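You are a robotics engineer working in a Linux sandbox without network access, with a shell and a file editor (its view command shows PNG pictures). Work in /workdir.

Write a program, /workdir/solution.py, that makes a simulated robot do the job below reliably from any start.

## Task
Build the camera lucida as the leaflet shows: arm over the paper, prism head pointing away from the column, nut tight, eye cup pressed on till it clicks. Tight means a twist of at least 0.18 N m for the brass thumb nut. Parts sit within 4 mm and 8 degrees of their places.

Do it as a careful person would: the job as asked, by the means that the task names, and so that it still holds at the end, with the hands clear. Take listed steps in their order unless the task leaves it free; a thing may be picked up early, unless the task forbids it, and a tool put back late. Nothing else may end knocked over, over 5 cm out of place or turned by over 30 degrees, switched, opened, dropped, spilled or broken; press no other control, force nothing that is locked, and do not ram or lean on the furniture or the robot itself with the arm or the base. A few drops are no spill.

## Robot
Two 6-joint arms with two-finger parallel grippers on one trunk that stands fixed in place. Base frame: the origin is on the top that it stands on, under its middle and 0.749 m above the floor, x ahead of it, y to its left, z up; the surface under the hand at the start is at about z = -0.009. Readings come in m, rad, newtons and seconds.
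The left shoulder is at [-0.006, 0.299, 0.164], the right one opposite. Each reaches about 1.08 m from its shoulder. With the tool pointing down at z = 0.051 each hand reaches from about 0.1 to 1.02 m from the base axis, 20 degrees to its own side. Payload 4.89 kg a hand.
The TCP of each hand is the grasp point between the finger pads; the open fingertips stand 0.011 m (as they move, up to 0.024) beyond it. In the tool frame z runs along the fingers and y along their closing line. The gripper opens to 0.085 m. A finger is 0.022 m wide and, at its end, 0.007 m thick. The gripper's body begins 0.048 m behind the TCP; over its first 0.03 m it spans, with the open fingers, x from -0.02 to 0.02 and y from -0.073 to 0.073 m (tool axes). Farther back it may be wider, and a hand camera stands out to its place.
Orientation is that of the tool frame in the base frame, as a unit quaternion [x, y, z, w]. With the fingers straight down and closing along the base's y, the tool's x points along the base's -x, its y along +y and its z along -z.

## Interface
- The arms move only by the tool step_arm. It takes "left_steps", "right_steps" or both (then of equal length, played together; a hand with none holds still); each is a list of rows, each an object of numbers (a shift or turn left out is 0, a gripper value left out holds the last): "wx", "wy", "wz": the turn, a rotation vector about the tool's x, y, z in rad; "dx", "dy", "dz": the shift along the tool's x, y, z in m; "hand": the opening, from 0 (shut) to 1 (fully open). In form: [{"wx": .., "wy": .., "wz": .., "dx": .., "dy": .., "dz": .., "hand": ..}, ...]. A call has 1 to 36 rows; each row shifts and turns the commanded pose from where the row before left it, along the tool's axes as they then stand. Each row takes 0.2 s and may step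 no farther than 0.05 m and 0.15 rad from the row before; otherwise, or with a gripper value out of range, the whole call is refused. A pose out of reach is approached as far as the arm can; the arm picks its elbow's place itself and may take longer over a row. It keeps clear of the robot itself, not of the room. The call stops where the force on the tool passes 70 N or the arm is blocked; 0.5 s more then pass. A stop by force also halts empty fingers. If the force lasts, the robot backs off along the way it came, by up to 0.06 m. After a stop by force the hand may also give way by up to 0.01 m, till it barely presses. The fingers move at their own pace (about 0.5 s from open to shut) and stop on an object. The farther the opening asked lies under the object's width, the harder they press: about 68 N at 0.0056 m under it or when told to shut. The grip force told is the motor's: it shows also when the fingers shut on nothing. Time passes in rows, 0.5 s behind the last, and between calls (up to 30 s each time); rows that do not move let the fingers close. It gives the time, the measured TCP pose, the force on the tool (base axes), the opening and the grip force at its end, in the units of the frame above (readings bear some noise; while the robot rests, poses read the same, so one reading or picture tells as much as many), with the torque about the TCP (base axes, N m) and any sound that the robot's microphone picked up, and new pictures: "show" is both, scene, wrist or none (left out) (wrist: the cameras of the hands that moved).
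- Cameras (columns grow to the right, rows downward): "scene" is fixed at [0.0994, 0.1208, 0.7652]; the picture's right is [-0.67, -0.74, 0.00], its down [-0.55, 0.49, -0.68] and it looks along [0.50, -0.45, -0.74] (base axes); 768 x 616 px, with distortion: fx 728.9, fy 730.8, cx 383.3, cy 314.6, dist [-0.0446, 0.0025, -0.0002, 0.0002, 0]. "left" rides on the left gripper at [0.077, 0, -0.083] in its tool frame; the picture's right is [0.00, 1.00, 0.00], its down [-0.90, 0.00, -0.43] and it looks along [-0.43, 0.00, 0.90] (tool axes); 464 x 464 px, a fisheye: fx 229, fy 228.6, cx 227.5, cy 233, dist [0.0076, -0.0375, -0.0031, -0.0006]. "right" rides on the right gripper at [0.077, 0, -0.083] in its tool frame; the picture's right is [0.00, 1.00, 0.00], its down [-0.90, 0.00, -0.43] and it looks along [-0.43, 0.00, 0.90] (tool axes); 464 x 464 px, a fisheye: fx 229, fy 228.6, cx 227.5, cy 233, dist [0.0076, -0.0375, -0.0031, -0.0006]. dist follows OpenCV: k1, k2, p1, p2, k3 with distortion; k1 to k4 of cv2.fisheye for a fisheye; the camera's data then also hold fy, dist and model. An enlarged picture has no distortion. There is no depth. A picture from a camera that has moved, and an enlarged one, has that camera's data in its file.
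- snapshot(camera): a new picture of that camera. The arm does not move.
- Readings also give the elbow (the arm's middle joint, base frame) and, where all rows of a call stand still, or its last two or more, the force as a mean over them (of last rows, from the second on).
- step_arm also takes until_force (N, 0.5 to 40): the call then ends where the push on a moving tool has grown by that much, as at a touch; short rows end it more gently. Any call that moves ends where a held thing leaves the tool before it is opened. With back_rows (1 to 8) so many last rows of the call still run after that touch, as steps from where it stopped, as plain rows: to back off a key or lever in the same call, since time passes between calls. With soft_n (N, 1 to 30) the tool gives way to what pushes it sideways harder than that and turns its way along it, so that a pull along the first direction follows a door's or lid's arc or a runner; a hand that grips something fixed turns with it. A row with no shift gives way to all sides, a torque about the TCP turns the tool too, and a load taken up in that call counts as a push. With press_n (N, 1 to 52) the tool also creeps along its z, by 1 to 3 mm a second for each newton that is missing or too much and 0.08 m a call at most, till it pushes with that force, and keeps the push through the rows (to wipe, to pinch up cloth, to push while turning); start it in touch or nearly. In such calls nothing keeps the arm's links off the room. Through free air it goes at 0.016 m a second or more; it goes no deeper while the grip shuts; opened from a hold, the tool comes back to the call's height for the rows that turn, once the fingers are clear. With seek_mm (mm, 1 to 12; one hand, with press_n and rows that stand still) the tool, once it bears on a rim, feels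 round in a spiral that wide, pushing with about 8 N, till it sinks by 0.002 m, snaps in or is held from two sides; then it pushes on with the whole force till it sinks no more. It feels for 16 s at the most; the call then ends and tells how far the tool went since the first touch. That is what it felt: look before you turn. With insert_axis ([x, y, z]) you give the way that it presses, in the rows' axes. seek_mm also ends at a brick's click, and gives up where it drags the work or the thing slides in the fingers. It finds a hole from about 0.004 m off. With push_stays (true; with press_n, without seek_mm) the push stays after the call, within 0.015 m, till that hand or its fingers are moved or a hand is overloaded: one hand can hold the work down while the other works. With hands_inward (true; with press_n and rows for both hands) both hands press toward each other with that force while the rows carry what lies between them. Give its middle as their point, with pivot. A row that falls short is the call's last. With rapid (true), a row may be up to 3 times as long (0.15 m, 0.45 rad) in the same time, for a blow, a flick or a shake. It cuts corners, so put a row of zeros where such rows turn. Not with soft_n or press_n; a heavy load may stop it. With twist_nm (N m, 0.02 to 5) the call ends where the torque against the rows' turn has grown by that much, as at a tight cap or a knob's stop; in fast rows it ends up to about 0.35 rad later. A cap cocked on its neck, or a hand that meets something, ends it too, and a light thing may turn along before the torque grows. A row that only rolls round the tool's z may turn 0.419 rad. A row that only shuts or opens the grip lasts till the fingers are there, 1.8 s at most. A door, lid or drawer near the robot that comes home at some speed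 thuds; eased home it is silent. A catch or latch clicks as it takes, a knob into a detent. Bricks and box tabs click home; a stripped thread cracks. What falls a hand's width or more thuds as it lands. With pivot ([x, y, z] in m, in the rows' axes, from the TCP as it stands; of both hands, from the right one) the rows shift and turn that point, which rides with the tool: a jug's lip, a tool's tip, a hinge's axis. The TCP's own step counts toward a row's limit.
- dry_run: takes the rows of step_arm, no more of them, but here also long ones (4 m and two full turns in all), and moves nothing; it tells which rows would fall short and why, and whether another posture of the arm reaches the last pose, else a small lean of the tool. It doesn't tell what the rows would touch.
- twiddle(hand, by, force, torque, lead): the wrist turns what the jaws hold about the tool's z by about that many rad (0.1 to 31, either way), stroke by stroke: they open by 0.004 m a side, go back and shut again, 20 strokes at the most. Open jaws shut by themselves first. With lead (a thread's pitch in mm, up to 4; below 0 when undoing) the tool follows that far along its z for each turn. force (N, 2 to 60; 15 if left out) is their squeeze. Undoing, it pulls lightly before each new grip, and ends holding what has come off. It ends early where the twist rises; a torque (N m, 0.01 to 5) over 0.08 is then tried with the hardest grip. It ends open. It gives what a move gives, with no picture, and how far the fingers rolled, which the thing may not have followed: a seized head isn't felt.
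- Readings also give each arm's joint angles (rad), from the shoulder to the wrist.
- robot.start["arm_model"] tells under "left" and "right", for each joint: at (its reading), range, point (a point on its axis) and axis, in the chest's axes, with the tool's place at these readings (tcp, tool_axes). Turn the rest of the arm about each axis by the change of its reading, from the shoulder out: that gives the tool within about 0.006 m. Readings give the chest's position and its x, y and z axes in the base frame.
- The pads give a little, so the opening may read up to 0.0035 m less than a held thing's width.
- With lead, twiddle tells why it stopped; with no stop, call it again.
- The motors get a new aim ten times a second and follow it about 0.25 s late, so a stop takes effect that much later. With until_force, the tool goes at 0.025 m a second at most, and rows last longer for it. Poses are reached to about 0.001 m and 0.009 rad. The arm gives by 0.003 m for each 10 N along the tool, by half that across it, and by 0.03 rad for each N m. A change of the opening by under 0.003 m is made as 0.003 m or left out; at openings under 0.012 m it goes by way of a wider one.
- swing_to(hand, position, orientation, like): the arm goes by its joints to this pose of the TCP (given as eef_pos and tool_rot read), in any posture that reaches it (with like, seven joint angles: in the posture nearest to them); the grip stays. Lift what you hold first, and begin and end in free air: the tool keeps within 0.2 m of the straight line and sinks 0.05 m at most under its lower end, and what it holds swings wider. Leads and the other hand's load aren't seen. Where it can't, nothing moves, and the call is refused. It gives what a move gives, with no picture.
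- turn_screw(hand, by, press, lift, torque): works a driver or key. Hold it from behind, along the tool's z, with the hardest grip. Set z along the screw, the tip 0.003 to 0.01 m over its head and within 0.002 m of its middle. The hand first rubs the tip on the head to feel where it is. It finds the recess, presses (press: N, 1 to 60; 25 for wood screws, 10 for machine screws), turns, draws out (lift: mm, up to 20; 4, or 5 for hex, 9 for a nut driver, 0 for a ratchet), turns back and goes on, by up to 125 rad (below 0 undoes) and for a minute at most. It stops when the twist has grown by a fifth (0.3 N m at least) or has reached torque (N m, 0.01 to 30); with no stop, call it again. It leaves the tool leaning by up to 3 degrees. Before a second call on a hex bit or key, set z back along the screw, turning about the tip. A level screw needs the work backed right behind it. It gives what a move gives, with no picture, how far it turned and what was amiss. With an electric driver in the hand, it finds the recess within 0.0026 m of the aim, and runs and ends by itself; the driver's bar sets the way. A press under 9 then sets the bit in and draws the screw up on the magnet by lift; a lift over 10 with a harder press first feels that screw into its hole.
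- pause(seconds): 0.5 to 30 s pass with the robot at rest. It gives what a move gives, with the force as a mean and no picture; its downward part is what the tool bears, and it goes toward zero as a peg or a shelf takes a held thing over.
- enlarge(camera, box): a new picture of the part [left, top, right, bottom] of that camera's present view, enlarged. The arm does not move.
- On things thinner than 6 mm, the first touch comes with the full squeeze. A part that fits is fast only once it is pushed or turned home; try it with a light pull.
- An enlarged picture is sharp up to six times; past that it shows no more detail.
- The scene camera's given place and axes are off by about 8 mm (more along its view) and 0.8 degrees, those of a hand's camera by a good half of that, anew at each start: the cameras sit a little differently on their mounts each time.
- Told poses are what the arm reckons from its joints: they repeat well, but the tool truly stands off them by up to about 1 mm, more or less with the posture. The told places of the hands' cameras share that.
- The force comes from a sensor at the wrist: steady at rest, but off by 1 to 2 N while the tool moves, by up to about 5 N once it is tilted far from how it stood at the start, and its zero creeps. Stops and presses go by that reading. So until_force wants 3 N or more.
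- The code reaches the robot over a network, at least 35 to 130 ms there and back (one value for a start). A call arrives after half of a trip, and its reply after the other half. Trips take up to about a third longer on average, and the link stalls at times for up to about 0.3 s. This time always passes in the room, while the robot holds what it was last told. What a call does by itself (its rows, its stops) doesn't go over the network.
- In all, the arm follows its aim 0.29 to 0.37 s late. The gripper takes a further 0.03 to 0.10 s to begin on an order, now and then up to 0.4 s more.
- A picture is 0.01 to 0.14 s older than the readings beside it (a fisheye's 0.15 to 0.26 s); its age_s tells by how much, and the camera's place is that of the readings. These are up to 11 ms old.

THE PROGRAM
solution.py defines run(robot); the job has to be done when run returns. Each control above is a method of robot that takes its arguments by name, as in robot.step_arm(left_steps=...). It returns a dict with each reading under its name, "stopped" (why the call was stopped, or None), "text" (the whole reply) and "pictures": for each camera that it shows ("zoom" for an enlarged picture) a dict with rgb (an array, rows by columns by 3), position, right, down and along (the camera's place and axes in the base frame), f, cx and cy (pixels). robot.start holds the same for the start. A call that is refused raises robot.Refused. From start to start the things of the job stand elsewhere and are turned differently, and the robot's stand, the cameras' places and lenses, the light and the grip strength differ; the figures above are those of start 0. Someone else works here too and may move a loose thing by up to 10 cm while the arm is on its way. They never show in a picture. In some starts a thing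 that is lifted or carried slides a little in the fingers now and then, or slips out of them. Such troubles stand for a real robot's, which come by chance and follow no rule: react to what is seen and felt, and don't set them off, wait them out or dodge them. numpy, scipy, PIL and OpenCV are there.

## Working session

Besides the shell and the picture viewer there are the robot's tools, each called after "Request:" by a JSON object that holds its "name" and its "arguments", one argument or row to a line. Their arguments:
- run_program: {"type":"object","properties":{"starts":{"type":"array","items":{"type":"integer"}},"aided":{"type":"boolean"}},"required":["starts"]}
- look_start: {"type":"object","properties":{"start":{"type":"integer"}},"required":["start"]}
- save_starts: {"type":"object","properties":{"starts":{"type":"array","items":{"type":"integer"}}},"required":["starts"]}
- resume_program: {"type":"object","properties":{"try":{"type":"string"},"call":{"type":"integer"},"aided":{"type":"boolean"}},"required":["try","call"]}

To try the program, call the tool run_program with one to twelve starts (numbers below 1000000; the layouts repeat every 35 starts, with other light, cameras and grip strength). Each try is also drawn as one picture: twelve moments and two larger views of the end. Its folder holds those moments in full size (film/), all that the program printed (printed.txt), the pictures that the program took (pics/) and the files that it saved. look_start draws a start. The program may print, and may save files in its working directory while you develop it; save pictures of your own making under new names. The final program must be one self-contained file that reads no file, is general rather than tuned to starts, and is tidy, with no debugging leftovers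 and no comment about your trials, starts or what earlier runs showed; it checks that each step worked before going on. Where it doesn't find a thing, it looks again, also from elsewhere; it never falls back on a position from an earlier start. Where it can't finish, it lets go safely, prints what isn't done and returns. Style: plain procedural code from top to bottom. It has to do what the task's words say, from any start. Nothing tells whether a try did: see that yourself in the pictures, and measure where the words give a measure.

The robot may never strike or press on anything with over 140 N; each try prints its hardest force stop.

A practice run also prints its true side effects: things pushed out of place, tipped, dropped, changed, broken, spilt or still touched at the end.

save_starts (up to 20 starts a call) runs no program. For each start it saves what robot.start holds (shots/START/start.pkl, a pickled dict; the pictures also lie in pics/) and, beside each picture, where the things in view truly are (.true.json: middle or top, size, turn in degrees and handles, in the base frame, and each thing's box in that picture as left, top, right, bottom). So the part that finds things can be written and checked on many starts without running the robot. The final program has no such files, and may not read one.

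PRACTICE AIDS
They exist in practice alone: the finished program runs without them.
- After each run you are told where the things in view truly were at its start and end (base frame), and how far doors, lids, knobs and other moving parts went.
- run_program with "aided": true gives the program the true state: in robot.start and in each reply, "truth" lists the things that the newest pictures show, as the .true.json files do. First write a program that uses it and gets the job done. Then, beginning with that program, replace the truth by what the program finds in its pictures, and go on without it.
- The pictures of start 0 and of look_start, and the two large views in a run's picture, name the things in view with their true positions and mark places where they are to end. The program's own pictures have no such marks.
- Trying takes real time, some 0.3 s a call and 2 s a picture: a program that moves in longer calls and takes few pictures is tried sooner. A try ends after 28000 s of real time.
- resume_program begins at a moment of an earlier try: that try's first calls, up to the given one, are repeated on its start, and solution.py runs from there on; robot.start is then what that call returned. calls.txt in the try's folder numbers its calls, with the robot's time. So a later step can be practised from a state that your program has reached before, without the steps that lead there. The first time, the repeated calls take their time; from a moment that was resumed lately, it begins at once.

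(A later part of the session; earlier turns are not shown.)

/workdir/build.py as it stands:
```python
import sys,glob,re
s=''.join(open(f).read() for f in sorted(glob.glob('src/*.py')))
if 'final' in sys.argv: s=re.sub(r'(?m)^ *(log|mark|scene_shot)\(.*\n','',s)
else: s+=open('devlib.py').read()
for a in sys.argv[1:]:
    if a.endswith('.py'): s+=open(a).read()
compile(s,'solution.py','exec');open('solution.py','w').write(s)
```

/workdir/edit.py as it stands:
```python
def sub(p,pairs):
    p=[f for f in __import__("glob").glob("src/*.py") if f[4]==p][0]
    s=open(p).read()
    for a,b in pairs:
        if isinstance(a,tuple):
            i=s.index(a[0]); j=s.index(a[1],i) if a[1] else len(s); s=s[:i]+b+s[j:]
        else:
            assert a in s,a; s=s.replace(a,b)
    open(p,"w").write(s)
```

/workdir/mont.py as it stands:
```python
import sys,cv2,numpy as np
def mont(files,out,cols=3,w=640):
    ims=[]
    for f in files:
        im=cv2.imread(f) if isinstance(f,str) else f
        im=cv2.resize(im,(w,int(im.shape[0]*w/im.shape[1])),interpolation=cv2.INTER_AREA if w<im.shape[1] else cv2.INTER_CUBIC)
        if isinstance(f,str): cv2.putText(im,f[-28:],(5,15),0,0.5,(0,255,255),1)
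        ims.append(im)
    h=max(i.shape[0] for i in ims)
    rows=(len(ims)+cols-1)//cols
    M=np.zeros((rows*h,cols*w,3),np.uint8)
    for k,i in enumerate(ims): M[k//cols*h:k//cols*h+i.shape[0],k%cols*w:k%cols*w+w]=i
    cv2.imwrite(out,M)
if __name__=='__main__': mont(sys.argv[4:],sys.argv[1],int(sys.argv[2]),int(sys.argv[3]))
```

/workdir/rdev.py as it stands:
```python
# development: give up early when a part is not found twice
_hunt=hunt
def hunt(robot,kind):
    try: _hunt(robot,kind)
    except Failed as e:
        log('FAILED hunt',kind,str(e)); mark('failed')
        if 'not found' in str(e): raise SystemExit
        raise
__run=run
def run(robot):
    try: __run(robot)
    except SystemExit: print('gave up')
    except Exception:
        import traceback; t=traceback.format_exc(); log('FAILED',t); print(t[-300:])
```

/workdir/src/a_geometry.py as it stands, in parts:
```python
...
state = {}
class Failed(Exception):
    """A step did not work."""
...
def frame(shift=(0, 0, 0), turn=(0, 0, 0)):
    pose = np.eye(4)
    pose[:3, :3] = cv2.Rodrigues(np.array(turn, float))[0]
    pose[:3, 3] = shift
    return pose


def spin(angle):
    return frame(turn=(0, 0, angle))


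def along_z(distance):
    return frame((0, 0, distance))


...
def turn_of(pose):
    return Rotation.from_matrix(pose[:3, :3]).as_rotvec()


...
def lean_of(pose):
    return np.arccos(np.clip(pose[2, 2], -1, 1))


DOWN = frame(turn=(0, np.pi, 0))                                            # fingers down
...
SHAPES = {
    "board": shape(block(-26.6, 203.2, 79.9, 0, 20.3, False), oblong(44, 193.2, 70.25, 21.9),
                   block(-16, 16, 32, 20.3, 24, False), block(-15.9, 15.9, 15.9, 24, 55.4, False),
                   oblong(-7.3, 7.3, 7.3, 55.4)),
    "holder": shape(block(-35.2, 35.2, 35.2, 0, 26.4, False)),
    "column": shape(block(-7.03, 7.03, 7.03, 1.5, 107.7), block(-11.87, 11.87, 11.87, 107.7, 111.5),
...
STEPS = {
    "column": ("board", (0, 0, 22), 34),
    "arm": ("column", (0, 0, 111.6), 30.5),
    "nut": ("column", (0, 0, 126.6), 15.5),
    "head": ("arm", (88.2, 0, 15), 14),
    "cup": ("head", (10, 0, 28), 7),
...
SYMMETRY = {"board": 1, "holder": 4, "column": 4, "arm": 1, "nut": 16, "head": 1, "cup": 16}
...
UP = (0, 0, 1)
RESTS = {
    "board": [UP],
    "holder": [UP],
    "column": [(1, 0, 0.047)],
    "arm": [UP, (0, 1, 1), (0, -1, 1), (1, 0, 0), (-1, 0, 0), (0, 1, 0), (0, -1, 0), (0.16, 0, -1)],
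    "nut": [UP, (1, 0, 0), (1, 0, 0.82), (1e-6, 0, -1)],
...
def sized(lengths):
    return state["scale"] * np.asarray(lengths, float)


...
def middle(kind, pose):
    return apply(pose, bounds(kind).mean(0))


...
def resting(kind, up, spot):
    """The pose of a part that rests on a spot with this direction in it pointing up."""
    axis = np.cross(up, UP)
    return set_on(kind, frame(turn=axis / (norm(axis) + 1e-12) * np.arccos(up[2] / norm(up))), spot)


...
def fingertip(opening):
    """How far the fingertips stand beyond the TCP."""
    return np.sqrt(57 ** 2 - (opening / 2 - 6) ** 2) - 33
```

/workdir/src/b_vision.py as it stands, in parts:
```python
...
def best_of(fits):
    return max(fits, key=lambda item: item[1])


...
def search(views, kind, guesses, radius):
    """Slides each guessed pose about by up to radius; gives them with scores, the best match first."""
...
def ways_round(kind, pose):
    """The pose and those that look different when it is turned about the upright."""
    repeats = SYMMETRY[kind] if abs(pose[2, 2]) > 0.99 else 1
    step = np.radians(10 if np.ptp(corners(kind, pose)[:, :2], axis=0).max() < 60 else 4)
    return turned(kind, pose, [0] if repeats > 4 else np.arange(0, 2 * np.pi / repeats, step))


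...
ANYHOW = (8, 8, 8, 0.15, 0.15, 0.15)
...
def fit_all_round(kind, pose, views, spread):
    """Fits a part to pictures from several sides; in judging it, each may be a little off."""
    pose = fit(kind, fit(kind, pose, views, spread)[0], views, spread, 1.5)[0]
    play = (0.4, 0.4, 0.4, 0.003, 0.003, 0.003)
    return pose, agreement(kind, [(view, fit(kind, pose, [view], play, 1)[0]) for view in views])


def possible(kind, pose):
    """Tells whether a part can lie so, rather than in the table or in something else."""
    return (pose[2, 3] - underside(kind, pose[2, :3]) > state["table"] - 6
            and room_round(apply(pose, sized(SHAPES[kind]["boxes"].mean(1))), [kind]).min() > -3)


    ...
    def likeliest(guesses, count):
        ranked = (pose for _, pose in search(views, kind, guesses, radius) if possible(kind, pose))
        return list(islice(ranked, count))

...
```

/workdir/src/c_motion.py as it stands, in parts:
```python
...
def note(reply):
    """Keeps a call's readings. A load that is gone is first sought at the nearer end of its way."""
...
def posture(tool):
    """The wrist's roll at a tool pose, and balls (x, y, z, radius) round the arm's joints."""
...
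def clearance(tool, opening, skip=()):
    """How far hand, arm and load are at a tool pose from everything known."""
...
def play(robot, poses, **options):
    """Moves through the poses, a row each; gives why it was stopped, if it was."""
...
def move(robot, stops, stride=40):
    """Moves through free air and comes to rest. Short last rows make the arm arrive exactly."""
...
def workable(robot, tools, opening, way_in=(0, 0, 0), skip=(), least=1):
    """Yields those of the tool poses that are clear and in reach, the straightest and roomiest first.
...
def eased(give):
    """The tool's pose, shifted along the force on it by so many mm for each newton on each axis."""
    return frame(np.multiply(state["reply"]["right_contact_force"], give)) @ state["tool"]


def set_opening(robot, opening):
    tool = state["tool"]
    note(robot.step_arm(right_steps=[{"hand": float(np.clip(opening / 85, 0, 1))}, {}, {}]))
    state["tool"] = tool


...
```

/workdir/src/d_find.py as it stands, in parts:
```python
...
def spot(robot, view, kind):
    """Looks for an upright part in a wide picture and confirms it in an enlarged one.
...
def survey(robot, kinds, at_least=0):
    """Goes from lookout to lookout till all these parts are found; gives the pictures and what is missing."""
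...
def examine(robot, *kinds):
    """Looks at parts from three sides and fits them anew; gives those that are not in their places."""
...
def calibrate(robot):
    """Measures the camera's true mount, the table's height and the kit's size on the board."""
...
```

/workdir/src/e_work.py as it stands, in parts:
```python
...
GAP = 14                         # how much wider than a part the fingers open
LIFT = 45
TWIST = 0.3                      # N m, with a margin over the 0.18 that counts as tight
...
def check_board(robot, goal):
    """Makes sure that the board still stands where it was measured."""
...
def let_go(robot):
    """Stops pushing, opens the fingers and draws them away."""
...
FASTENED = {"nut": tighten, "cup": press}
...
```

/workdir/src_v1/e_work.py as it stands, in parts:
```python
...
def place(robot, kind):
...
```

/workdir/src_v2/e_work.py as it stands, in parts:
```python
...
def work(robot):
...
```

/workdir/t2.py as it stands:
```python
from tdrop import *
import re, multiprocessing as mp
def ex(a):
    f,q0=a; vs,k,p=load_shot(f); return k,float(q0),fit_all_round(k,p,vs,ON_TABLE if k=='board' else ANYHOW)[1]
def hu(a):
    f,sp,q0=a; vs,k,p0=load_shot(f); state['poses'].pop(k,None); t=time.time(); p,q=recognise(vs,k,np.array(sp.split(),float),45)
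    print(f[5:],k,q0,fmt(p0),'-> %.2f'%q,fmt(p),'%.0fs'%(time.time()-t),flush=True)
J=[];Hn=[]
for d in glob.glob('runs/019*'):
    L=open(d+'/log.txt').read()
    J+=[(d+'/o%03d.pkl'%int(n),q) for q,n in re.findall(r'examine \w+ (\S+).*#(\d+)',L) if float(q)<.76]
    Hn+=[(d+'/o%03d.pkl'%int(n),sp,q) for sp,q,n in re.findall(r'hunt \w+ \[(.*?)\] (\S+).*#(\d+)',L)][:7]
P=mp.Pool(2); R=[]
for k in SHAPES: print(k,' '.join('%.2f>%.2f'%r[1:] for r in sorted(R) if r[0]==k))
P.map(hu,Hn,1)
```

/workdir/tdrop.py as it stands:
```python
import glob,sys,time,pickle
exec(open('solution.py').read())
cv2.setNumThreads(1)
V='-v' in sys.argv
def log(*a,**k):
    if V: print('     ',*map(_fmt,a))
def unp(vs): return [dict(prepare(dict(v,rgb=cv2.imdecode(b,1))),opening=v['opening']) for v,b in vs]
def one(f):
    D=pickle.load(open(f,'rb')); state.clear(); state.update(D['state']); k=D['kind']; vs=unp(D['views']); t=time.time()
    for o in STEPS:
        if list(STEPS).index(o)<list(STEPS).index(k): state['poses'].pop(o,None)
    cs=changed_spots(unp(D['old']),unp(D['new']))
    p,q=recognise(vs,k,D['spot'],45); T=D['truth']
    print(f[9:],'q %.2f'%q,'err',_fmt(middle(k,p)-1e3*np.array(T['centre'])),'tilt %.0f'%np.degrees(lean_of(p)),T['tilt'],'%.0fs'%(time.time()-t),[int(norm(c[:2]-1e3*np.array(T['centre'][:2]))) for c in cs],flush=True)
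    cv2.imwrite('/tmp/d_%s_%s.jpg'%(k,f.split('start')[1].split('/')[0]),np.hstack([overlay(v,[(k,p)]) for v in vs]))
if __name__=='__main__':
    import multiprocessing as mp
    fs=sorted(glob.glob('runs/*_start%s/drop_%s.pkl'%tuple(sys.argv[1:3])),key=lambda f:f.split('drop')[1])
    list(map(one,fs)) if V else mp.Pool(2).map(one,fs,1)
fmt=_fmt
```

```bash
cd /workdir && python3 - <<'EOF'
from edit import sub
sub('c',[
(('    balls = [(*(wrist - back','\n\ndef clearance'),'''    balls = [(*(wrist - back * link - across * side), 60) for back, across in ((0, 0), (100, 0), (100, 65), (100, 130))]
    reach = np.subtract(balls[-1][:3], state["base"])
    along = (425 ** 2 - 392 ** 2) / (2 * norm(reach)) + norm(reach) / 2
    elbow = state["base"] + (along * reach + np.sqrt(max(425 ** 2 - along ** 2, 0)) * np.cross(reach, side)) / norm(reach)
    balls += [(*point, 48) for point in np.linspace(balls[-1][:3], elbow, 9)] + [(*(state["base"] + 145 * side), 68)]
    return np.arctan2(link @ tool[:3, 1], -link @ tool[:3, 0]), balls
'''),
("round the arm's joints","round the arm's links"),
])
sub('d',[
('''                state["poses"][kind] = pose
                if not examine''','''                state["poses"][kind] = max(alike(kind, pose), key=lambda way: way[:3, 0] @ seat_of(kind)[:3, 0])
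                if not examine'''),
(('def find_work(','def calibrate('),'''def find_work(robot):
    """Finds the board again, with all that is built on it."""
    if survey(robot, ["board"])[1]:
        raise Failed("the board was not found")
    for kind in state["built"]:
        state["poses"][kind] = seat_of(kind)
    missing = examine(robot, *reversed(state["built"]), "board")
    if missing:
        raise Failed("not seen in place: " + ", ".join(missing))


def locate(robot, kind):
    """Measures where a part is; near its seat, together with the work."""
    missing = [kind]
    if kind in state["poses"]:
        near = norm((state["poses"][kind] - seat_of(kind))[:3, 3]) < 20
        missing = examine(robot, kind, *([*state["built"], "board"] if near else []))
    if set(missing) - {kind}:
        find_work(robot)
        state["poses"][kind] = seat_of(kind)
        missing = examine(robot, kind)
    if missing:
        hunt(robot, kind)
        find_work(robot)


'''),
])
sub('a',[('def seat_of(','''def alike(kind, pose):
    """The poses in which a part looks as it does in this one."""
    return [pose @ spin(2 * np.pi * k / SYMMETRY[kind]) for k in range(SYMMETRY[kind])]


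def seat_of(''')])
sub('e',[
('''    spins = [spin(2 * np.pi * k / SYMMETRY[kind]) for k in range(SYMMETRY[kind])]
''',''),
('product(spins,','product(alike(kind, frame()),'),
(('            if abs(y).max() < 0.35','        yield sized(width), tools'),'''            room = (heights - 2 - 11 * abs(x) - (width / 2 + GAP) * abs(y)) / np.maximum(-z, 0.1)
            new = not any(np.allclose(tool[:3, :3], other[:3, :3]) for other in tools)
            if (abs(y) < (0.4, 0.75)).all() and z.max() < 0.1 and room.min() > -6 and new:
                tools.append(tool @ along_z(min(6.5, *room) - fingertip(sized(width))))
'''),
(('    ways = 2 * np.pi * np.arange','    for up, free in'),'''    yield alike(kind, seat_of(kind)), sized(STEPS[kind][2]), 1.65 if kind == "column" else 0.6
'''),
('''    if depth:
        check_board(robot, goal)
''','''    if depth:
        check_board(robot, goal)
    if clearance(goal @ inv(state["hold"]), state["opening"] + GAP, [kind, STEPS[kind][0]]) < -4:
        raise Failed("it has slid in the fingers")
'''),
(('def seated(','FASTENED = '),'''def seated(kind, proud=3):
    """Tells whether a part is on its seat, standing no higher than so much above it."""
    off = inv(seat_of(kind)) @ state["poses"][kind]
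    angle = lean_of(off) if SYMMETRY[kind] > 4 else norm(turn_of(off))
    log("seated?", kind, off)
    return norm(off[:2, 3]) < 3 and -4 < off[2, 3] < proud and angle < 0.12


def from_the_top(robot, kind, opening, height):
    """Brings the fingertips straight down to this height on a part."""
    over = frame(state["poses"][kind][:3, 3] + (0, 0, sized(height) + fingertip(opening))) @ DOWN
    for tool in workable(robot, alike(kind, over), opening, (0, 0, LIFT), STEPS):
        return approach(robot, kind, tool, opening)
    raise Failed("it is out of reach")


def twist_home(robot, push):
    """Turns the nut on in small steps while the twist grows; gives the greatest twist felt.

    The push keeps the board from turning along.
    """
    over = frame((*state["tool"][:2, 3], seat_of("nut")[2, 3] + 7 + fingertip(25))) @ DOWN
    move(robot, [over @ spin(-0.5 - posture(over)[0])], 10)
    zero = state["reply"]["right_wrist_torque"][2]
    set_opening(robot, 10)
    twists = []
    while len(twists) < 14 and max(twists, default=0) < TWIST:
        play(robot, [state["tool"] @ spin(angle) for angle in (0.02, 0.04, 0.06, 0.06, 0.06, 0.06)], press_n=push)
        if state["tool"][2, 3] < over[2, 3] - 4:
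            break
        twists.append(state["reply"]["right_wrist_torque"][2] - zero)
        if len(twists) > 5 and max(twists[-4:]) < max(twists[:-4]) + 0.02:
            break
    log("twist", push, twists, "sunk", over[2, 3] - state["tool"][2, 3], state["reply"]["right_grip_force"])
    let_go(robot)
    return max(twists, default=0)


def tighten(robot):
    """Runs the nut down till it bears, then twists it tight."""
    for push in (14, 22, 6):
        from_the_top(robot, "nut", 40, 5.5)
        for _ in range(6):
            note(robot.twiddle(hand="right", by=25, force=20, torque=0.08, lead=1.0))
            log("twiddle", state["reply"]["stopped"], state["reply"].get("fingers rolled"), inv(seat_of("nut")) @ state["tool"])
            if state["reply"]["stopped"]:
                break
        twist = twist_home(robot, push)
        state["poses"]["nut"] = seat_of("nut")
        locate(robot, "nut")
        if twist > TIGHT and seated("nut"):
            return print(f"The nut took {twist:.2f} N m.")
    raise Failed("it did not get tight")


def press(robot):
    """Presses on the cup's rim with the fingertips, harder and harder, till it clicks."""
    if not state["clicked"]:
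        from_the_top(robot, "cup", 13, 20)
        for force in (5, 10, 20, 30, 40, 48, 52, 52):
            play(robot, [eased((0.1, 0.1, 0))] * 8, press_n=force)
            log("press", force, state["reply"]["right_contact_force"], state["reply"].get("heard"), state["opening"], inv(seat_of("cup")) @ state["tool"])
            if state["clicked"]:
                break
        let_go(robot)
        locate(robot, "cup")
    if not (state["clicked"] and seated("cup")):
        raise Failed("it did not click home")


'''),
('''def surround(robot, kind, tool, width):
    """Brings the open fingers round a part, if it is still in its place."""
    pose = state["poses"][kind]
    set_opening(robot, width + GAP)''','''def approach(robot, kind, tool, opening):
    """Brings the fingers down to a part, if it is still in its place."""
    pose = state["poses"][kind]
    set_opening(robot, opening)'''),
('surround(robot, kind, tool, width)\n    set_opening','approach(robot, kind, tool, width + GAP)\n    set_opening'),
('seated(kind, 10 if kind in FASTENED else 3)','seated(kind, STEPS[kind][2] - 3.5 if kind in FASTENED else 3)'),
('''        state["poses"][kind] = seat_of(kind)
        locate(robot, kind)
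        if not seated(kind):
            raise Failed("it is not down on its seat")
''',''),
('TWIST = 0.3                      # N m, with a margin over the 0.18 that counts as tight','TWIST, TIGHT = 0.27, 0.21        # N m aimed at and accepted, both with a margin over the 0.18 asked'),
('"opening", state["opening"], "change"','"opening", state["opening"], state["reply"]["right_grip_force"], "change"'),
])
EOF
python3 build.py rdev.py; export OMP_NUM_THREADS=1 OPENBLAS_NUM_THREADS=1; sed -i "s/\]\[:7\]/][:2 if 'start6' in d else 7]/" t2.py; python3 t2.py | grep pkl;  python3 tdrop.py '*' '*' | cut -c1-75
```

```text
019_start5/o033.pkl arm 0.80 <577.31 -357.98 4.51|42.2 -47.8 42.2>v -> 0.88 <577.51 -357.91 4.88|42.2 -47.8 42.2>v 31s
019_start5/o108.pkl arm 0.79 <538.60 -308.11 3.97|-10.3 -79.6 -10.3> -> 0.88 <538.97 -308.18 4.51|-10.4 -79.6 -10.4> 32s
019_start5/o153.pkl arm 0.80 <592.18 -253.64 4.37|-11.5 -78.5 -11.5> -> 0.89 <592.60 -253.54 4.78|-11.6 -78.4 -11.6> 32s
019_start5/o173.pkl arm 0.91 <534.25 -309.78 6.18|0.1 -0.7 -2.8>v -> 0.93 <534.58 -309.87 -7.83|-0.2 0.3 -2.9> 32s
019_start9/o067.pkl cup 0.98 <547.83 -378.84 -7.41|-0.1 -0.2 -1.1> -> 0.97 <547.82 -378.84 -7.43|-0.1 -0.1 -7.9> 4s
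019_start6/o030.pkl arm 0.85 <690.13 -353.05 8.32|-1.3 -1.6 137.7>v -> 0.85 <689.78 -353.16 -5.80|0.8 0.9 137.9> 32s
019_start6/o041.pkl arm 0.45 <690.69 -406.28 -3.44|-79.1 2.5 87.5> -> 0.81 <661.70 -328.64 7.55|-29.3 60.7 101.2>v 64s
start5/drop_arm.pkl q 0.92 err [0.13 0.52 0.46] tilt 89 90 33s [9, 62, 79]
start1/drop_arm.pkl q 0.87 err [-0.35 0.31 0.86] tilt 90 90 33s [23, 47, 93
start6/drop_arm.pkl q 0.65 err [0.08 -0.48 -0.76] tilt 15 15 80s [2, 71, 41
start5/drop_column.pkl q 0.83 err [0.12 -0.19 1.74] tilt 87 87 7s [1, 140, 
start9/drop_arm.pkl q 0.91 err [-0.64 0.32 -0.02] tilt 168 168 33s [34, 35,
start6/drop_column.pkl q 0.82 err [-0.45 -0.82 -0.17] tilt 102 103 24s [34,
start9/drop_column.pkl q 0.80 err [-0.23 0.46 -0.07] tilt 88 87 6s [17, 71,
start5/drop_cup.pkl q 0.95 err [0.50 -0.60 0.99] tilt 83 83 4s [0, 70]
start6/drop_cup.pkl q 0.92 err [-0.06 -0.83 -0.63] tilt 83 83 4s [3]
start1/drop_cup.pkl q 0.96 err [-0.21 0.02 0.23] tilt 0 0 4s [3]
start9/drop_cup.pkl q 0.97 err [-0.30 0.12 0.34] tilt 0 0 4s [3]
start5/drop_head.pkl q 0.86 err [0.06 -0.07 1.30] tilt 0 0 16s [2, 143, 70]
start1/drop_column.pkl q 0.79 err [0.91 -0.26 0.27] tilt 88 87 54s [3, 92, 
start1/drop_head.pkl q 0.89 err [0.23 0.31 0.47] tilt 90 90 16s [7, 63, 77,
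start6/drop_head.pkl q 0.90 err [-0.21 -1.40 -0.39] tilt 145 146 33s [9, 62
start5/drop_nut.pkl q 0.92 err [-0.36 -0.24 1.67] tilt 0 0 6s []
start6/drop_nut.pkl q 0.95 err [0.15 -0.40 -0.39] tilt 41 41 7s []
start1/drop_nut.pkl q 0.90 err [-0.18 0.60 0.36] tilt 0 0 6s [5, 67]
start9/drop_head.pkl q 0.65 err [-5.97 -0.67 3.83] tilt 58 123 69s [13, 72,
```

```bash
cd /workdir && python3 - <<'EOF'
from edit import sub
sub('b',[
(('def recognise(','def changed_spots'),'''def likeliest(views, kind, guesses, count):
    return list(islice((pose for _, pose in search(views, kind, guesses, NEARBY) if possible(kind, pose)), count))


def best_possible(views, kind, guesses):
    fits = [fit_all_round(kind, pose, views, ANYHOW) for pose in guesses]
    return best_of((pose, quality * possible(kind, pose)) for pose, quality in fits)


def recognise(views, kind, spot):
    """Finds a part near a spot, however it lies; gives its pose and how well that fits.

    The poses in which it rests on a level top are tried first, then ever finer tilts of the best.
    As its body looks much the same on any face, the best is also tried turned over.
    """
    likely = [pose for up in {UP, *RESTS[kind]} for pose in likeliest(views, kind, [
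        pose for height in range(0, 35, 7) for pose in ways_round(kind, resting(kind, up, spot + (0, 0, height)))], 4)]
    body = sized(SHAPES[kind]["boxes"][0].mean(0))
    turnovers = [frame(body, turn) @ frame(-body) for turn in Rotation.create_group("O").as_rotvec()]
    chance, best = np.random.default_rng(0), (None, 0)
    for wobble in (0.35, 0.2, 0.1, 0) if likely else ():
        pose = best_possible(views, kind, likely)[0]
        overturned = [pose @ turn for turn in turnovers if possible(kind, pose @ turn)]
        best = best_of([best, best_possible(views, kind, [pose] + overturned)])
        log("recognise", wobble, best[1])
        if best[1] > 0.78 or not wobble:
            break
        guesses = []
        for pose in 1500 // len(likely) * likely:
            tilted = frame(turn=chance.normal(0, wobble, 3) * (1, 1, 0.4)) @ pose
            centre = (*spot[:2], middle(kind, pose)[2] + chance.normal(0, 12 * wobble))
            guesses.append(frame(centre - middle(kind, tilted)) @ tilted)
        likely = likeliest(views, kind, guesses, 16) or likely
    return best


'''),
('ANYHOW = (8, 8, 8, 0.15, 0.15, 0.15)\n','ANYHOW = (8, 8, 8, 0.15, 0.15, 0.15)\nNEARBY = 45\n'),
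])
sub('d',[('extent / 2 + 45','extent / 2 + NEARBY'),('recognise(views, kind, place, 45)','recognise(views, kind, place)')])
EOF
sed -i "s/D\['spot'\],45)/D['spot'])/" tdrop.py; python3 build.py rdev.py; export OMP_NUM_THREADS=1 OPENBLAS_NUM_THREADS=1; python3 tdrop.py '[69]' '*' | cut -c1-75
```

```text
start9/drop_arm.pkl q 0.91 err [-0.64 0.31 -0.02] tilt 168 168 35s [34, 35,
start6/drop_column.pkl q 0.80 err [-0.42 -0.81 -0.18] tilt 103 103 27s [34,
start9/drop_column.pkl q 0.80 err [-0.23 0.45 -0.08] tilt 88 87 10s [17, 71
start6/drop_arm.pkl q 0.93 err [0.06 -0.46 -0.58] tilt 15 15 73s [2, 71, 41
start9/drop_cup.pkl q 0.97 err [-0.30 0.13 0.34] tilt 0 0 6s [3]
start6/drop_cup.pkl q 0.91 err [-0.06 -0.83 -0.65] tilt 83 83 10s [3]
start6/drop_head.pkl q 0.90 err [-0.18 -1.39 -0.38] tilt 145 146 47s [9, 62
start6/drop_nut.pkl q 0.95 err [0.15 -0.40 -0.38] tilt 41 41 8s []
start9/drop_head.pkl q 0.76 err [0.05 0.55 -0.01] tilt 122 123 87s [13, 72,
```

Request:
{"name": "run_program", "arguments": {
  "starts": [0,1,5,6,8,12,13,14],
  "aided": true
}}

```text
start 0: the program ran to its end; ended at 911 s after 399 calls; force stops 0; side effects: none; picture: runs/022_start0/film.png
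truly, at the start (base frame, m): lucida board middle [0.508, -0.392, 0.017], turned 178.0 degrees; brass column middle [0.701, -0.332, 0.062], turned 179.0 degrees; prism arm middle [0.659, -0.206, 0.004], turned 121.0 degrees; prism head middle [0.293, -0.212, 0.007], turned -25.0 degrees; brass thumb nut middle [0.47, -0.227, -0.002], turned -43.0 degrees; eye cup middle [0.324, -0.407, -0.001], turned 43.0 degrees; leaflet middle [0.537, -0.627, 0.125], turned 180.0 degrees; column holder middle [0.701, -0.332, 0.004], turned 179.0 degrees
truly, at the end (base frame, m): lucida board middle [0.507, -0.392, 0.017], turned 178.0 degrees; brass column middle [0.589, -0.394, 0.077], turned 178.0 degrees; prism arm middle [0.551, -0.393, 0.128], turned 178.0 degrees; prism head middle [0.506, -0.391, 0.144], turned 178.0 degrees; brass thumb nut middle [0.588, -0.394, 0.137], turned -168.0 degrees; eye cup middle [0.496, -0.391, 0.162], turned 73.0 degrees; column holder middle [0.701, -0.332, 0.004], turned 179.0 degrees; leaflet middle [0.537, -0.627, 0.125], turned 180.0 degrees; grid pane middle [0.905, -0.317, 0.048], turned -84.0 degrees; black thumb nut middle [0.853, -0.182, -0.002], turned -174.0 degrees; pane holder middle [0.903, -0.317, 0.003], turned -174.0 degrees
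column: it slipped out of the fingers
arm: it slipped out of the fingers
The nut took 0.32 N m.
The camera lucida is built.

start 1: the program ran to its end; ended at 865 s after 407 calls; force stops 0; side effects: none; picture: runs/022_start1/film.png
truly, at the start (base frame, m): lucida board middle [0.457, -0.489, 0.021], turned 176.0 degrees; brass column middle [0.663, -0.578, 0.069], turned 147.0 degrees; prism arm middle [0.614, -0.347, 0.008], turned -103.0 degrees; prism head middle [0.252, -0.262, 0.011], turned -152.0 degrees; brass thumb nut middle [0.243, -0.561, 0.001], turned -179.0 degrees; eye cup middle [0.504, -0.35, 0.002], turned -72.0 degrees; leaflet middle [0.451, -0.75, 0.124], turned 174.0 degrees
truly, at the end (base frame, m): lucida board middle [0.457, -0.488, 0.021], turned 176.0 degrees; brass column middle [0.543, -0.493, 0.085], turned 176.0 degrees; prism arm middle [0.503, -0.49, 0.138], turned 176.0 degrees; prism head middle [0.456, -0.486, 0.155], turned 175.0 degrees; brass thumb nut middle [0.542, -0.492, 0.147], turned 18.0 degrees; eye cup middle [0.446, -0.485, 0.174], turned -64.0 degrees; column holder middle [0.663, -0.578, 0.007], turned 147.0 degrees; black thumb nut middle [0.817, -0.378, 0.001], turned 173.0 degrees; grid pane middle [0.836, -0.521, 0.049], turned -97.0 degrees; pane holder middle [0.834, -0.521, 0.005], turned 173.0 degrees; black thumb nut middle [0.88, -0.396, 0.001], turned 173.0 degrees
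The nut took 0.29 N m.
The camera lucida is built.

start 5: the program ran to its end; ended at 660 s after 286 calls; force stops 0; side effects: none; picture: runs/022_start5/film.png
truly, at the start (base frame, m): lucida board middle [0.47, -0.448, 0.018], turned 174.0 degrees; brass column middle [0.664, -0.481, 0.064], turned 157.0 degrees; prism arm middle [0.62, -0.331, 0.005], turned 12.0 degrees; prism head middle [0.509, -0.324, 0.008], turned 88.0 degrees; brass thumb nut middle [0.627, -0.403, -0.001], turned 18.0 degrees; eye cup middle [0.25, -0.338, 0.0], turned 24.0 degrees; leaflet middle [0.414, -0.695, 0.119], turned 163.0 degrees; column holder middle [0.664, -0.481, 0.005], turned 157.0 degrees; grid pane middle [0.844, -0.51, 0.053], turned -100.0 degrees; pane holder middle [0.842, -0.509, 0.004], turned 170.0 degrees; black thumb nut middle [0.831, -0.366, -0.001], turned 170.0 degrees
truly, at the end (base frame, m): lucida board middle [0.47, -0.448, 0.018], turned 174.0 degrees; brass column middle [0.552, -0.457, 0.079], turned 174.0 degrees; prism arm middle [0.613, -0.356, 0.002], turned -13.0 degrees; prism head middle [0.509, -0.324, 0.008], turned 88.0 degrees; brass thumb nut middle [0.627, -0.403, -0.001], turned 18.0 degrees; eye cup middle [0.25, -0.338, 0.0], turned 24.0 degrees; column holder middle [0.664, -0.481, 0.005], turned 157.0 degrees; black thumb nut middle [0.831, -0.366, -0.001], turned 170.0 degrees; grid pane middle [0.844, -0.51, 0.053], turned -100.0 degrees; leaflet middle [0.414, -0.695, 0.119], turned 163.0 degrees; pane holder middle [0.842, -0.509, 0.004], turned 170.0 degrees; black thumb nut middle [0.894, -0.386, -0.001], turned 170.0 degrees
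arm: it slipped out of the fingers
arm: there is no way to grip it
arm: there is no way to grip it
arm: there is no way to grip it
arm: there is no way to grip it
arm: there is no way to grip it
arm: there is no way to grip it
arm: there is no way to grip it
arm: there is no way to grip it
arm: there is no way to grip it
Not done: arm, nut, head, cup

start 6: the program ran to its end; ended at 920 s after 443 calls; force stops 0; side effects: none; picture: runs/022_start6/film.png
truly, at the start (base frame, m): lucida board middle [0.304, -0.37, 0.021], turned 94.0 degrees; brass column middle [0.546, -0.398, 0.068], turned -162.0 degrees; prism arm middle [0.66, -0.325, 0.008], turned 132.0 degrees; prism head middle [0.556, -0.291, 0.011], turned 139.0 degrees; brass thumb nut middle [0.443, -0.418, 0.002], turned -29.0 degrees; eye cup middle [0.185, -0.333, 0.003], turned 34.0 degrees; leaflet middle [0.429, -0.696, 0.136], turned -176.0 degrees; column holder middle [0.546, -0.398, 0.008], turned -162.0 degrees; grid pane middle [0.784, -0.451, 0.049], turned -92.0 degrees; pane holder middle [0.783, -0.451, 0.006], turned 178.0 degrees; black thumb nut middle [0.753, -0.309, 0.002], turned 178.0 degrees
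truly, at the end (base frame, m): lucida board middle [0.305, -0.304, 0.021], turned 99.0 degrees; brass column middle [0.318, -0.385, 0.083], turned -171.0 degrees; prism arm middle [0.313, -0.348, 0.135], turned 98.0 degrees; prism head middle [0.306, -0.302, 0.151], turned 98.0 degrees; brass thumb nut middle [0.318, -0.385, 0.144], turned 33.0 degrees; eye cup middle [0.305, -0.293, 0.169], turned -106.0 degrees; column holder middle [0.546, -0.398, 0.008], turned -162.0 degrees; grid pane middle [0.784, -0.451, 0.049], turned -92.0 degrees; black thumb nut middle [0.753, -0.309, 0.002], turned 178.0 degrees; pane holder middle [0.783, -0.451, 0.006], turned 178.0 degrees; black thumb nut middle [0.818, -0.322, 0.002], turned 178.0 degrees; leaflet middle [0.429, -0.696, 0.136], turned -176.0 degrees
getting ready: the board was not seen well enough to calibrate the camera
The nut took 0.30 N m.
The camera lucida is built.

start 8: the program ran to its end; ended at 813 s after 392 calls; force stops 0; side effects: none; picture: runs/022_start8/film.png
truly, at the start (base frame, m): lucida board middle [0.565, -0.353, 0.018], turned -168.0 degrees; brass column middle [0.766, -0.26, 0.066], turned 168.0 degrees; prism arm middle [0.566, -0.195, 0.005], turned 171.0 degrees; prism head middle [0.417, -0.17, 0.008], turned 109.0 degrees; brass thumb nut middle [0.32, -0.361, -0.001], turned -123.0 degrees; eye cup middle [0.357, -0.123, -0.001], turned -4.0 degrees; leaflet middle [0.595, -0.58, 0.129], turned -167.0 degrees; column holder middle [0.766, -0.26, 0.004], turned 168.0 degrees
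truly, at the end (base frame, m): lucida board middle [0.565, -0.352, 0.018], turned -168.0 degrees; brass column middle [0.648, -0.334, 0.081], turned -168.0 degrees; prism arm middle [0.609, -0.342, 0.135], turned -169.0 degrees; prism head middle [0.563, -0.35, 0.152], turned -170.0 degrees; brass thumb nut middle [0.647, -0.334, 0.144], turned 179.0 degrees; eye cup middle [0.553, -0.352, 0.17], turned -12.0 degrees; leaflet middle [0.595, -0.58, 0.129], turned -167.0 degrees; column holder middle [0.766, -0.26, 0.004], turned 168.0 degrees; grid pane middle [0.909, -0.27, 0.05], turned -81.0 degrees
The nut took 0.32 N m.
The camera lucida is built.

start 12: the program ran to its end; ended at 872 s after 393 calls; force stops 0; side effects: none; picture: runs/022_start12/film.png
truly, at the start (base frame, m): lucida board middle [0.457, -0.449, 0.018], turned 170.0 degrees; brass column middle [0.645, -0.531, 0.064], turned 167.0 degrees; prism arm middle [0.598, -0.288, 0.005], turned 109.0 degrees; prism head middle [0.215, -0.35, 0.008], turned 43.0 degrees; brass thumb nut middle [0.321, -0.245, -0.001], turned -118.0 degrees; eye cup middle [0.439, -0.324, -0.001], turned -21.0 degrees; leaflet middle [0.454, -0.717, 0.132], turned 166.0 degrees; column holder middle [0.645, -0.531, 0.004], turned 167.0 degrees; grid pane middle [0.823, -0.496, 0.046], turned -96.0 degrees
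truly, at the end (base frame, m): lucida board middle [0.456, -0.452, 0.018], turned 168.0 degrees; brass column middle [0.536, -0.47, 0.079], turned 168.0 degrees; prism arm middle [0.499, -0.462, 0.131], turned 168.0 degrees; prism head middle [0.454, -0.452, 0.148], turned 167.0 degrees; brass thumb nut middle [0.536, -0.469, 0.14], turned 169.0 degrees; eye cup middle [0.445, -0.45, 0.166], turned -92.0 degrees; column holder middle [0.645, -0.531, 0.004], turned 167.0 degrees; black thumb nut middle [0.8, -0.353, -0.001], turned 174.0 degrees; grid pane middle [0.823, -0.496, 0.046], turned -96.0 degrees; pane holder middle [0.821, -0.496, 0.003], turned 174.0 degrees; black thumb nut middle [0.864, -0.369, -0.001], turned 174.0 degrees; leaflet middle [0.454, -0.717, 0.132], turned 166.0 degrees
The nut took 0.31 N m.
The camera lucida is built.

start 13: the program ran to its end; ended at 812 s after 368 calls; force stops 0; side effects: none; picture: runs/022_start13/film.png
truly, at the start (base frame, m): lucida board middle [0.513, -0.343, 0.022], turned -171.0 degrees; brass column middle [0.728, -0.27, 0.068], turned -179.0 degrees; prism arm middle [0.701, -0.162, 0.009], turned -29.0 degrees; prism head middle [0.298, -0.274, 0.012], turned 115.0 degrees; brass thumb nut middle [0.283, -0.186, 0.003], turned -47.0 degrees; eye cup middle [0.473, -0.182, 0.003], turned -74.0 degrees; leaflet middle [0.594, -0.565, 0.128], turned -179.0 degrees; column holder middle [0.728, -0.27, 0.008], turned -179.0 degrees; black thumb nut middle [0.832, -0.137, 0.003], turned -173.0 degrees
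truly, at the end (base frame, m): lucida board middle [0.513, -0.343, 0.022], turned -171.0 degrees; brass column middle [0.595, -0.33, 0.083], turned -171.0 degrees; prism arm middle [0.558, -0.336, 0.135], turned -171.0 degrees; prism head middle [0.512, -0.343, 0.152], turned -171.0 degrees; brass thumb nut middle [0.594, -0.33, 0.144], turned -109.0 degrees; eye cup middle [0.502, -0.345, 0.17], turned -71.0 degrees; leaflet middle [0.594, -0.565, 0.128], turned -179.0 degrees; column holder middle [0.728, -0.27, 0.008], turned -179.0 degrees; grid pane middle [0.886, -0.271, 0.057], turned -83.0 degrees; pane holder middle [0.884, -0.271, 0.008], turned -173.0 degrees; black thumb nut middle [0.832, -0.137, 0.003], turned -173.0 degrees
The nut took 0.28 N m.
The camera lucida is built.

start 14: the program ran to its end; ended at 535 s after 240 calls; force stops 0; side effects: none; picture: runs/022_start14/film.png
truly, at the start (base frame, m): lucida board middle [0.476, -0.392, 0.024], turned 15.0 degrees; brass column middle [0.721, -0.472, 0.072], turned 168.0 degrees; prism arm middle [0.691, -0.36, 0.011], turned 78.0 degrees; prism head middle [0.471, -0.203, 0.014], turned -111.0 degrees; brass thumb nut middle [0.405, -0.203, 0.005], turned 72.0 degrees; eye cup middle [0.29, -0.23, 0.006], turned -102.0 degrees; leaflet middle [0.569, -0.679, 0.137], turned 170.0 degrees; column holder middle [0.721, -0.472, 0.011], turned 168.0 degrees
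truly, at the end (base frame, m): lucida board middle [0.476, -0.392, 0.024], turned 15.0 degrees; brass column middle [0.665, -0.448, 0.007], turned 133.0 degrees; prism arm middle [0.69, -0.359, 0.011], turned 78.0 degrees; prism head middle [0.471, -0.203, 0.014], turned -111.0 degrees; brass thumb nut middle [0.405, -0.203, 0.005], turned 72.0 degrees; eye cup middle [0.29, -0.23, 0.006], turned -102.0 degrees; column holder middle [0.721, -0.472, 0.011], turned 168.0 degrees; leaflet middle [0.569, -0.679, 0.137], turned 170.0 degrees; grid pane middle [0.895, -0.423, 0.059], turned -90.0 degrees; black thumb nut middle [0.858, -0.283, 0.005], turned 180.0 degrees; pane holder middle [0.893, -0.423, 0.01], turned 180.0 degrees
column: it slipped out of the fingers
column: there is no way to grip it
column: there is no way to grip it
column: there is no way to grip it
column: there is no way to grip it
column: there is no way to grip it
column: there is no way to grip it
column: there is no way to grip it
column: there is no way to grip it
column: there is no way to grip it
Not done: column, arm, nut, head, cup
```

```bash
cd /workdir && for s in 5 14; do echo == $s; W=200 ./lg 022_start$s "FAILED|plan|hunt|examine|MARK|dry|slip" 24 | tail -16; done; a=$(grep -m1 "hunt arm" runs/022_start5/log.txt | sed 's/.*#//'); b=$(grep -m1 "hunt column" runs/022_start14/log.txt | sed 's/.*#//'); python3 mont.py /tmp/m2.jpg 1 1400 runs/022_start5/o$(printf %03d $a).jpg runs/022_start14/o$(printf %03d $b).jpg
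```

```text
== 5
c108 t198 plan arm depth 28.44 width 24.24 tool <614.61 -332.44 18.41|0.2 0.2 12.2>v roll 2.84 
c118 t217 slip {'stopped': 'stopped in row 8 (right hand): the held thing left the tool; the commanded pose is now the measured one', 'contact_force': [0.2, 0.3, -1.1], 'wrist_torque': [-0.03, 0.03, -
c118 t217 FAILED arm it slipped out of the fingers <614.40 -333.10 190.00|0.3 0.5 12.4>v 
c118 t217 MARK failed 
c137 t251 examine arm 0.31 <559.61 -458.00 120.42|0.5 4.7 173.8> change <-8.01 0.43 1.21|-0.3 -4.5 0.2>  #30
c137 t251 examine column 0.85 <551.35 -456.82 14.20|0.1 0.2 173.8> change <0.96 -0.18 -0.89|-0.4 0.0 0.1>  #31
c137 t251 examine board 0.99 <551.83 -456.55 -5.65|-0.3 0.2 174.0> change <0.25 -0.19 -0.37|0.1 -0.1 0.1>  #32
c152 t291 hunt arm [636.33 -358.81 -7.10] 0.92 <579.78 -337.70 11.15|-10.3 -53.8 -12.5>v  #33
c162 t348 examine arm 0.89 <579.79 -337.47 10.65|-10.3 -53.9 -12.6>v change <-0.05 -0.55 0.09|0.0 -0.0 0.1>  #34
c178 t379 examine column 0.89 <552.04 -456.65 14.76|-0.0 0.0 174.4> change <0.39 0.29 1.11|-0.0 0.1 0.4>  #36
c178 t379 examine board 0.98 <552.12 -456.80 -5.54|-0.2 0.1 174.0> change <0.31 0.40 1.32|0.1 0.0 -0.0>  #37
c178 t379 FAILED arm there is no way to grip it <551.82 -456.18 224.86|-0.2 -0.2 45.6>v 
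c178 t379 MARK failed 
c191 t414 examine arm 0.91 <579.57 -337.38 11.26|-10.5 -54.5 -12.5>v change <-0.23 0.49 -0.37|-0.1 0.7 -0.3>  #38
c191 t414 FAILED arm there is no way to grip it <613.52 -356.46 100.70|0.0 -0.1 58.0>v 
c191 t414 MARK failed 
== 14
c108 t192 hunt column [663.85 -451.68 -2.31] 0.86 <714.59 -400.18 4.74|-46.3 -43.6 54.7>  #33
c118 t228 examine column 0.80 <714.50 -400.44 4.66|-46.3 -43.6 -46.3> change <0.12 -0.09 0.25|-0.0 0.4 -0.1>  #34
c131 t260 examine board 0.97 <393.41 -413.89 -2.73|0.1 0.1 15.4> change <1.08 0.51 0.09|0.1 0.0 0.0>  #36
c131 t260 FAILED column there is no way to grip it <475.04 -391.65 129.88|-0.1 0.2 50.7>v 
c131 t260 MARK failed 
c144 t293 examine column 0.81 <714.50 -400.33 4.75|-46.3 -43.6 -46.4> change <-0.08 0.10 -0.08|-0.0 0.1 0.1>  #37
c144 t293 FAILED column there is no way to grip it <663.95 -448.78 102.04|-0.1 0.2 49.8>v 
c144 t293 MARK failed 
c157 t326 examine column 0.82 <714.52 -400.25 5.08|-46.3 -43.6 -46.3> change <-0.04 0.33 -0.05|0.1 0.0 0.1>  #38
c157 t326 FAILED column there is no way to grip it <664.03 -448.65 102.02|0.0 -0.1 50.1>v 
c157 t326 MARK failed 
c170 t358 examine column 0.81 <714.62 -400.43 5.15|-46.3 -43.6 -46.3> change <0.21 0.07 0.05|-0.0 -0.1 -0.1>  #39
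c170 t358 FAILED column there is no way to grip it <664.36 -448.41 101.70|0.2 -0.1 49.8>v 
c170 t358 MARK failed 
c183 t390 examine column 0.81 <714.48 -400.56 4.58|-46.3 -43.6 -46.4> change <-0.01 -0.59 0.16|-0.0 0.1 -0.1>  #40
c183 t390 FAILED column there is no way to grip it <664.31 -448.51 103.06|0.1 -0.1 50.1>v 
```

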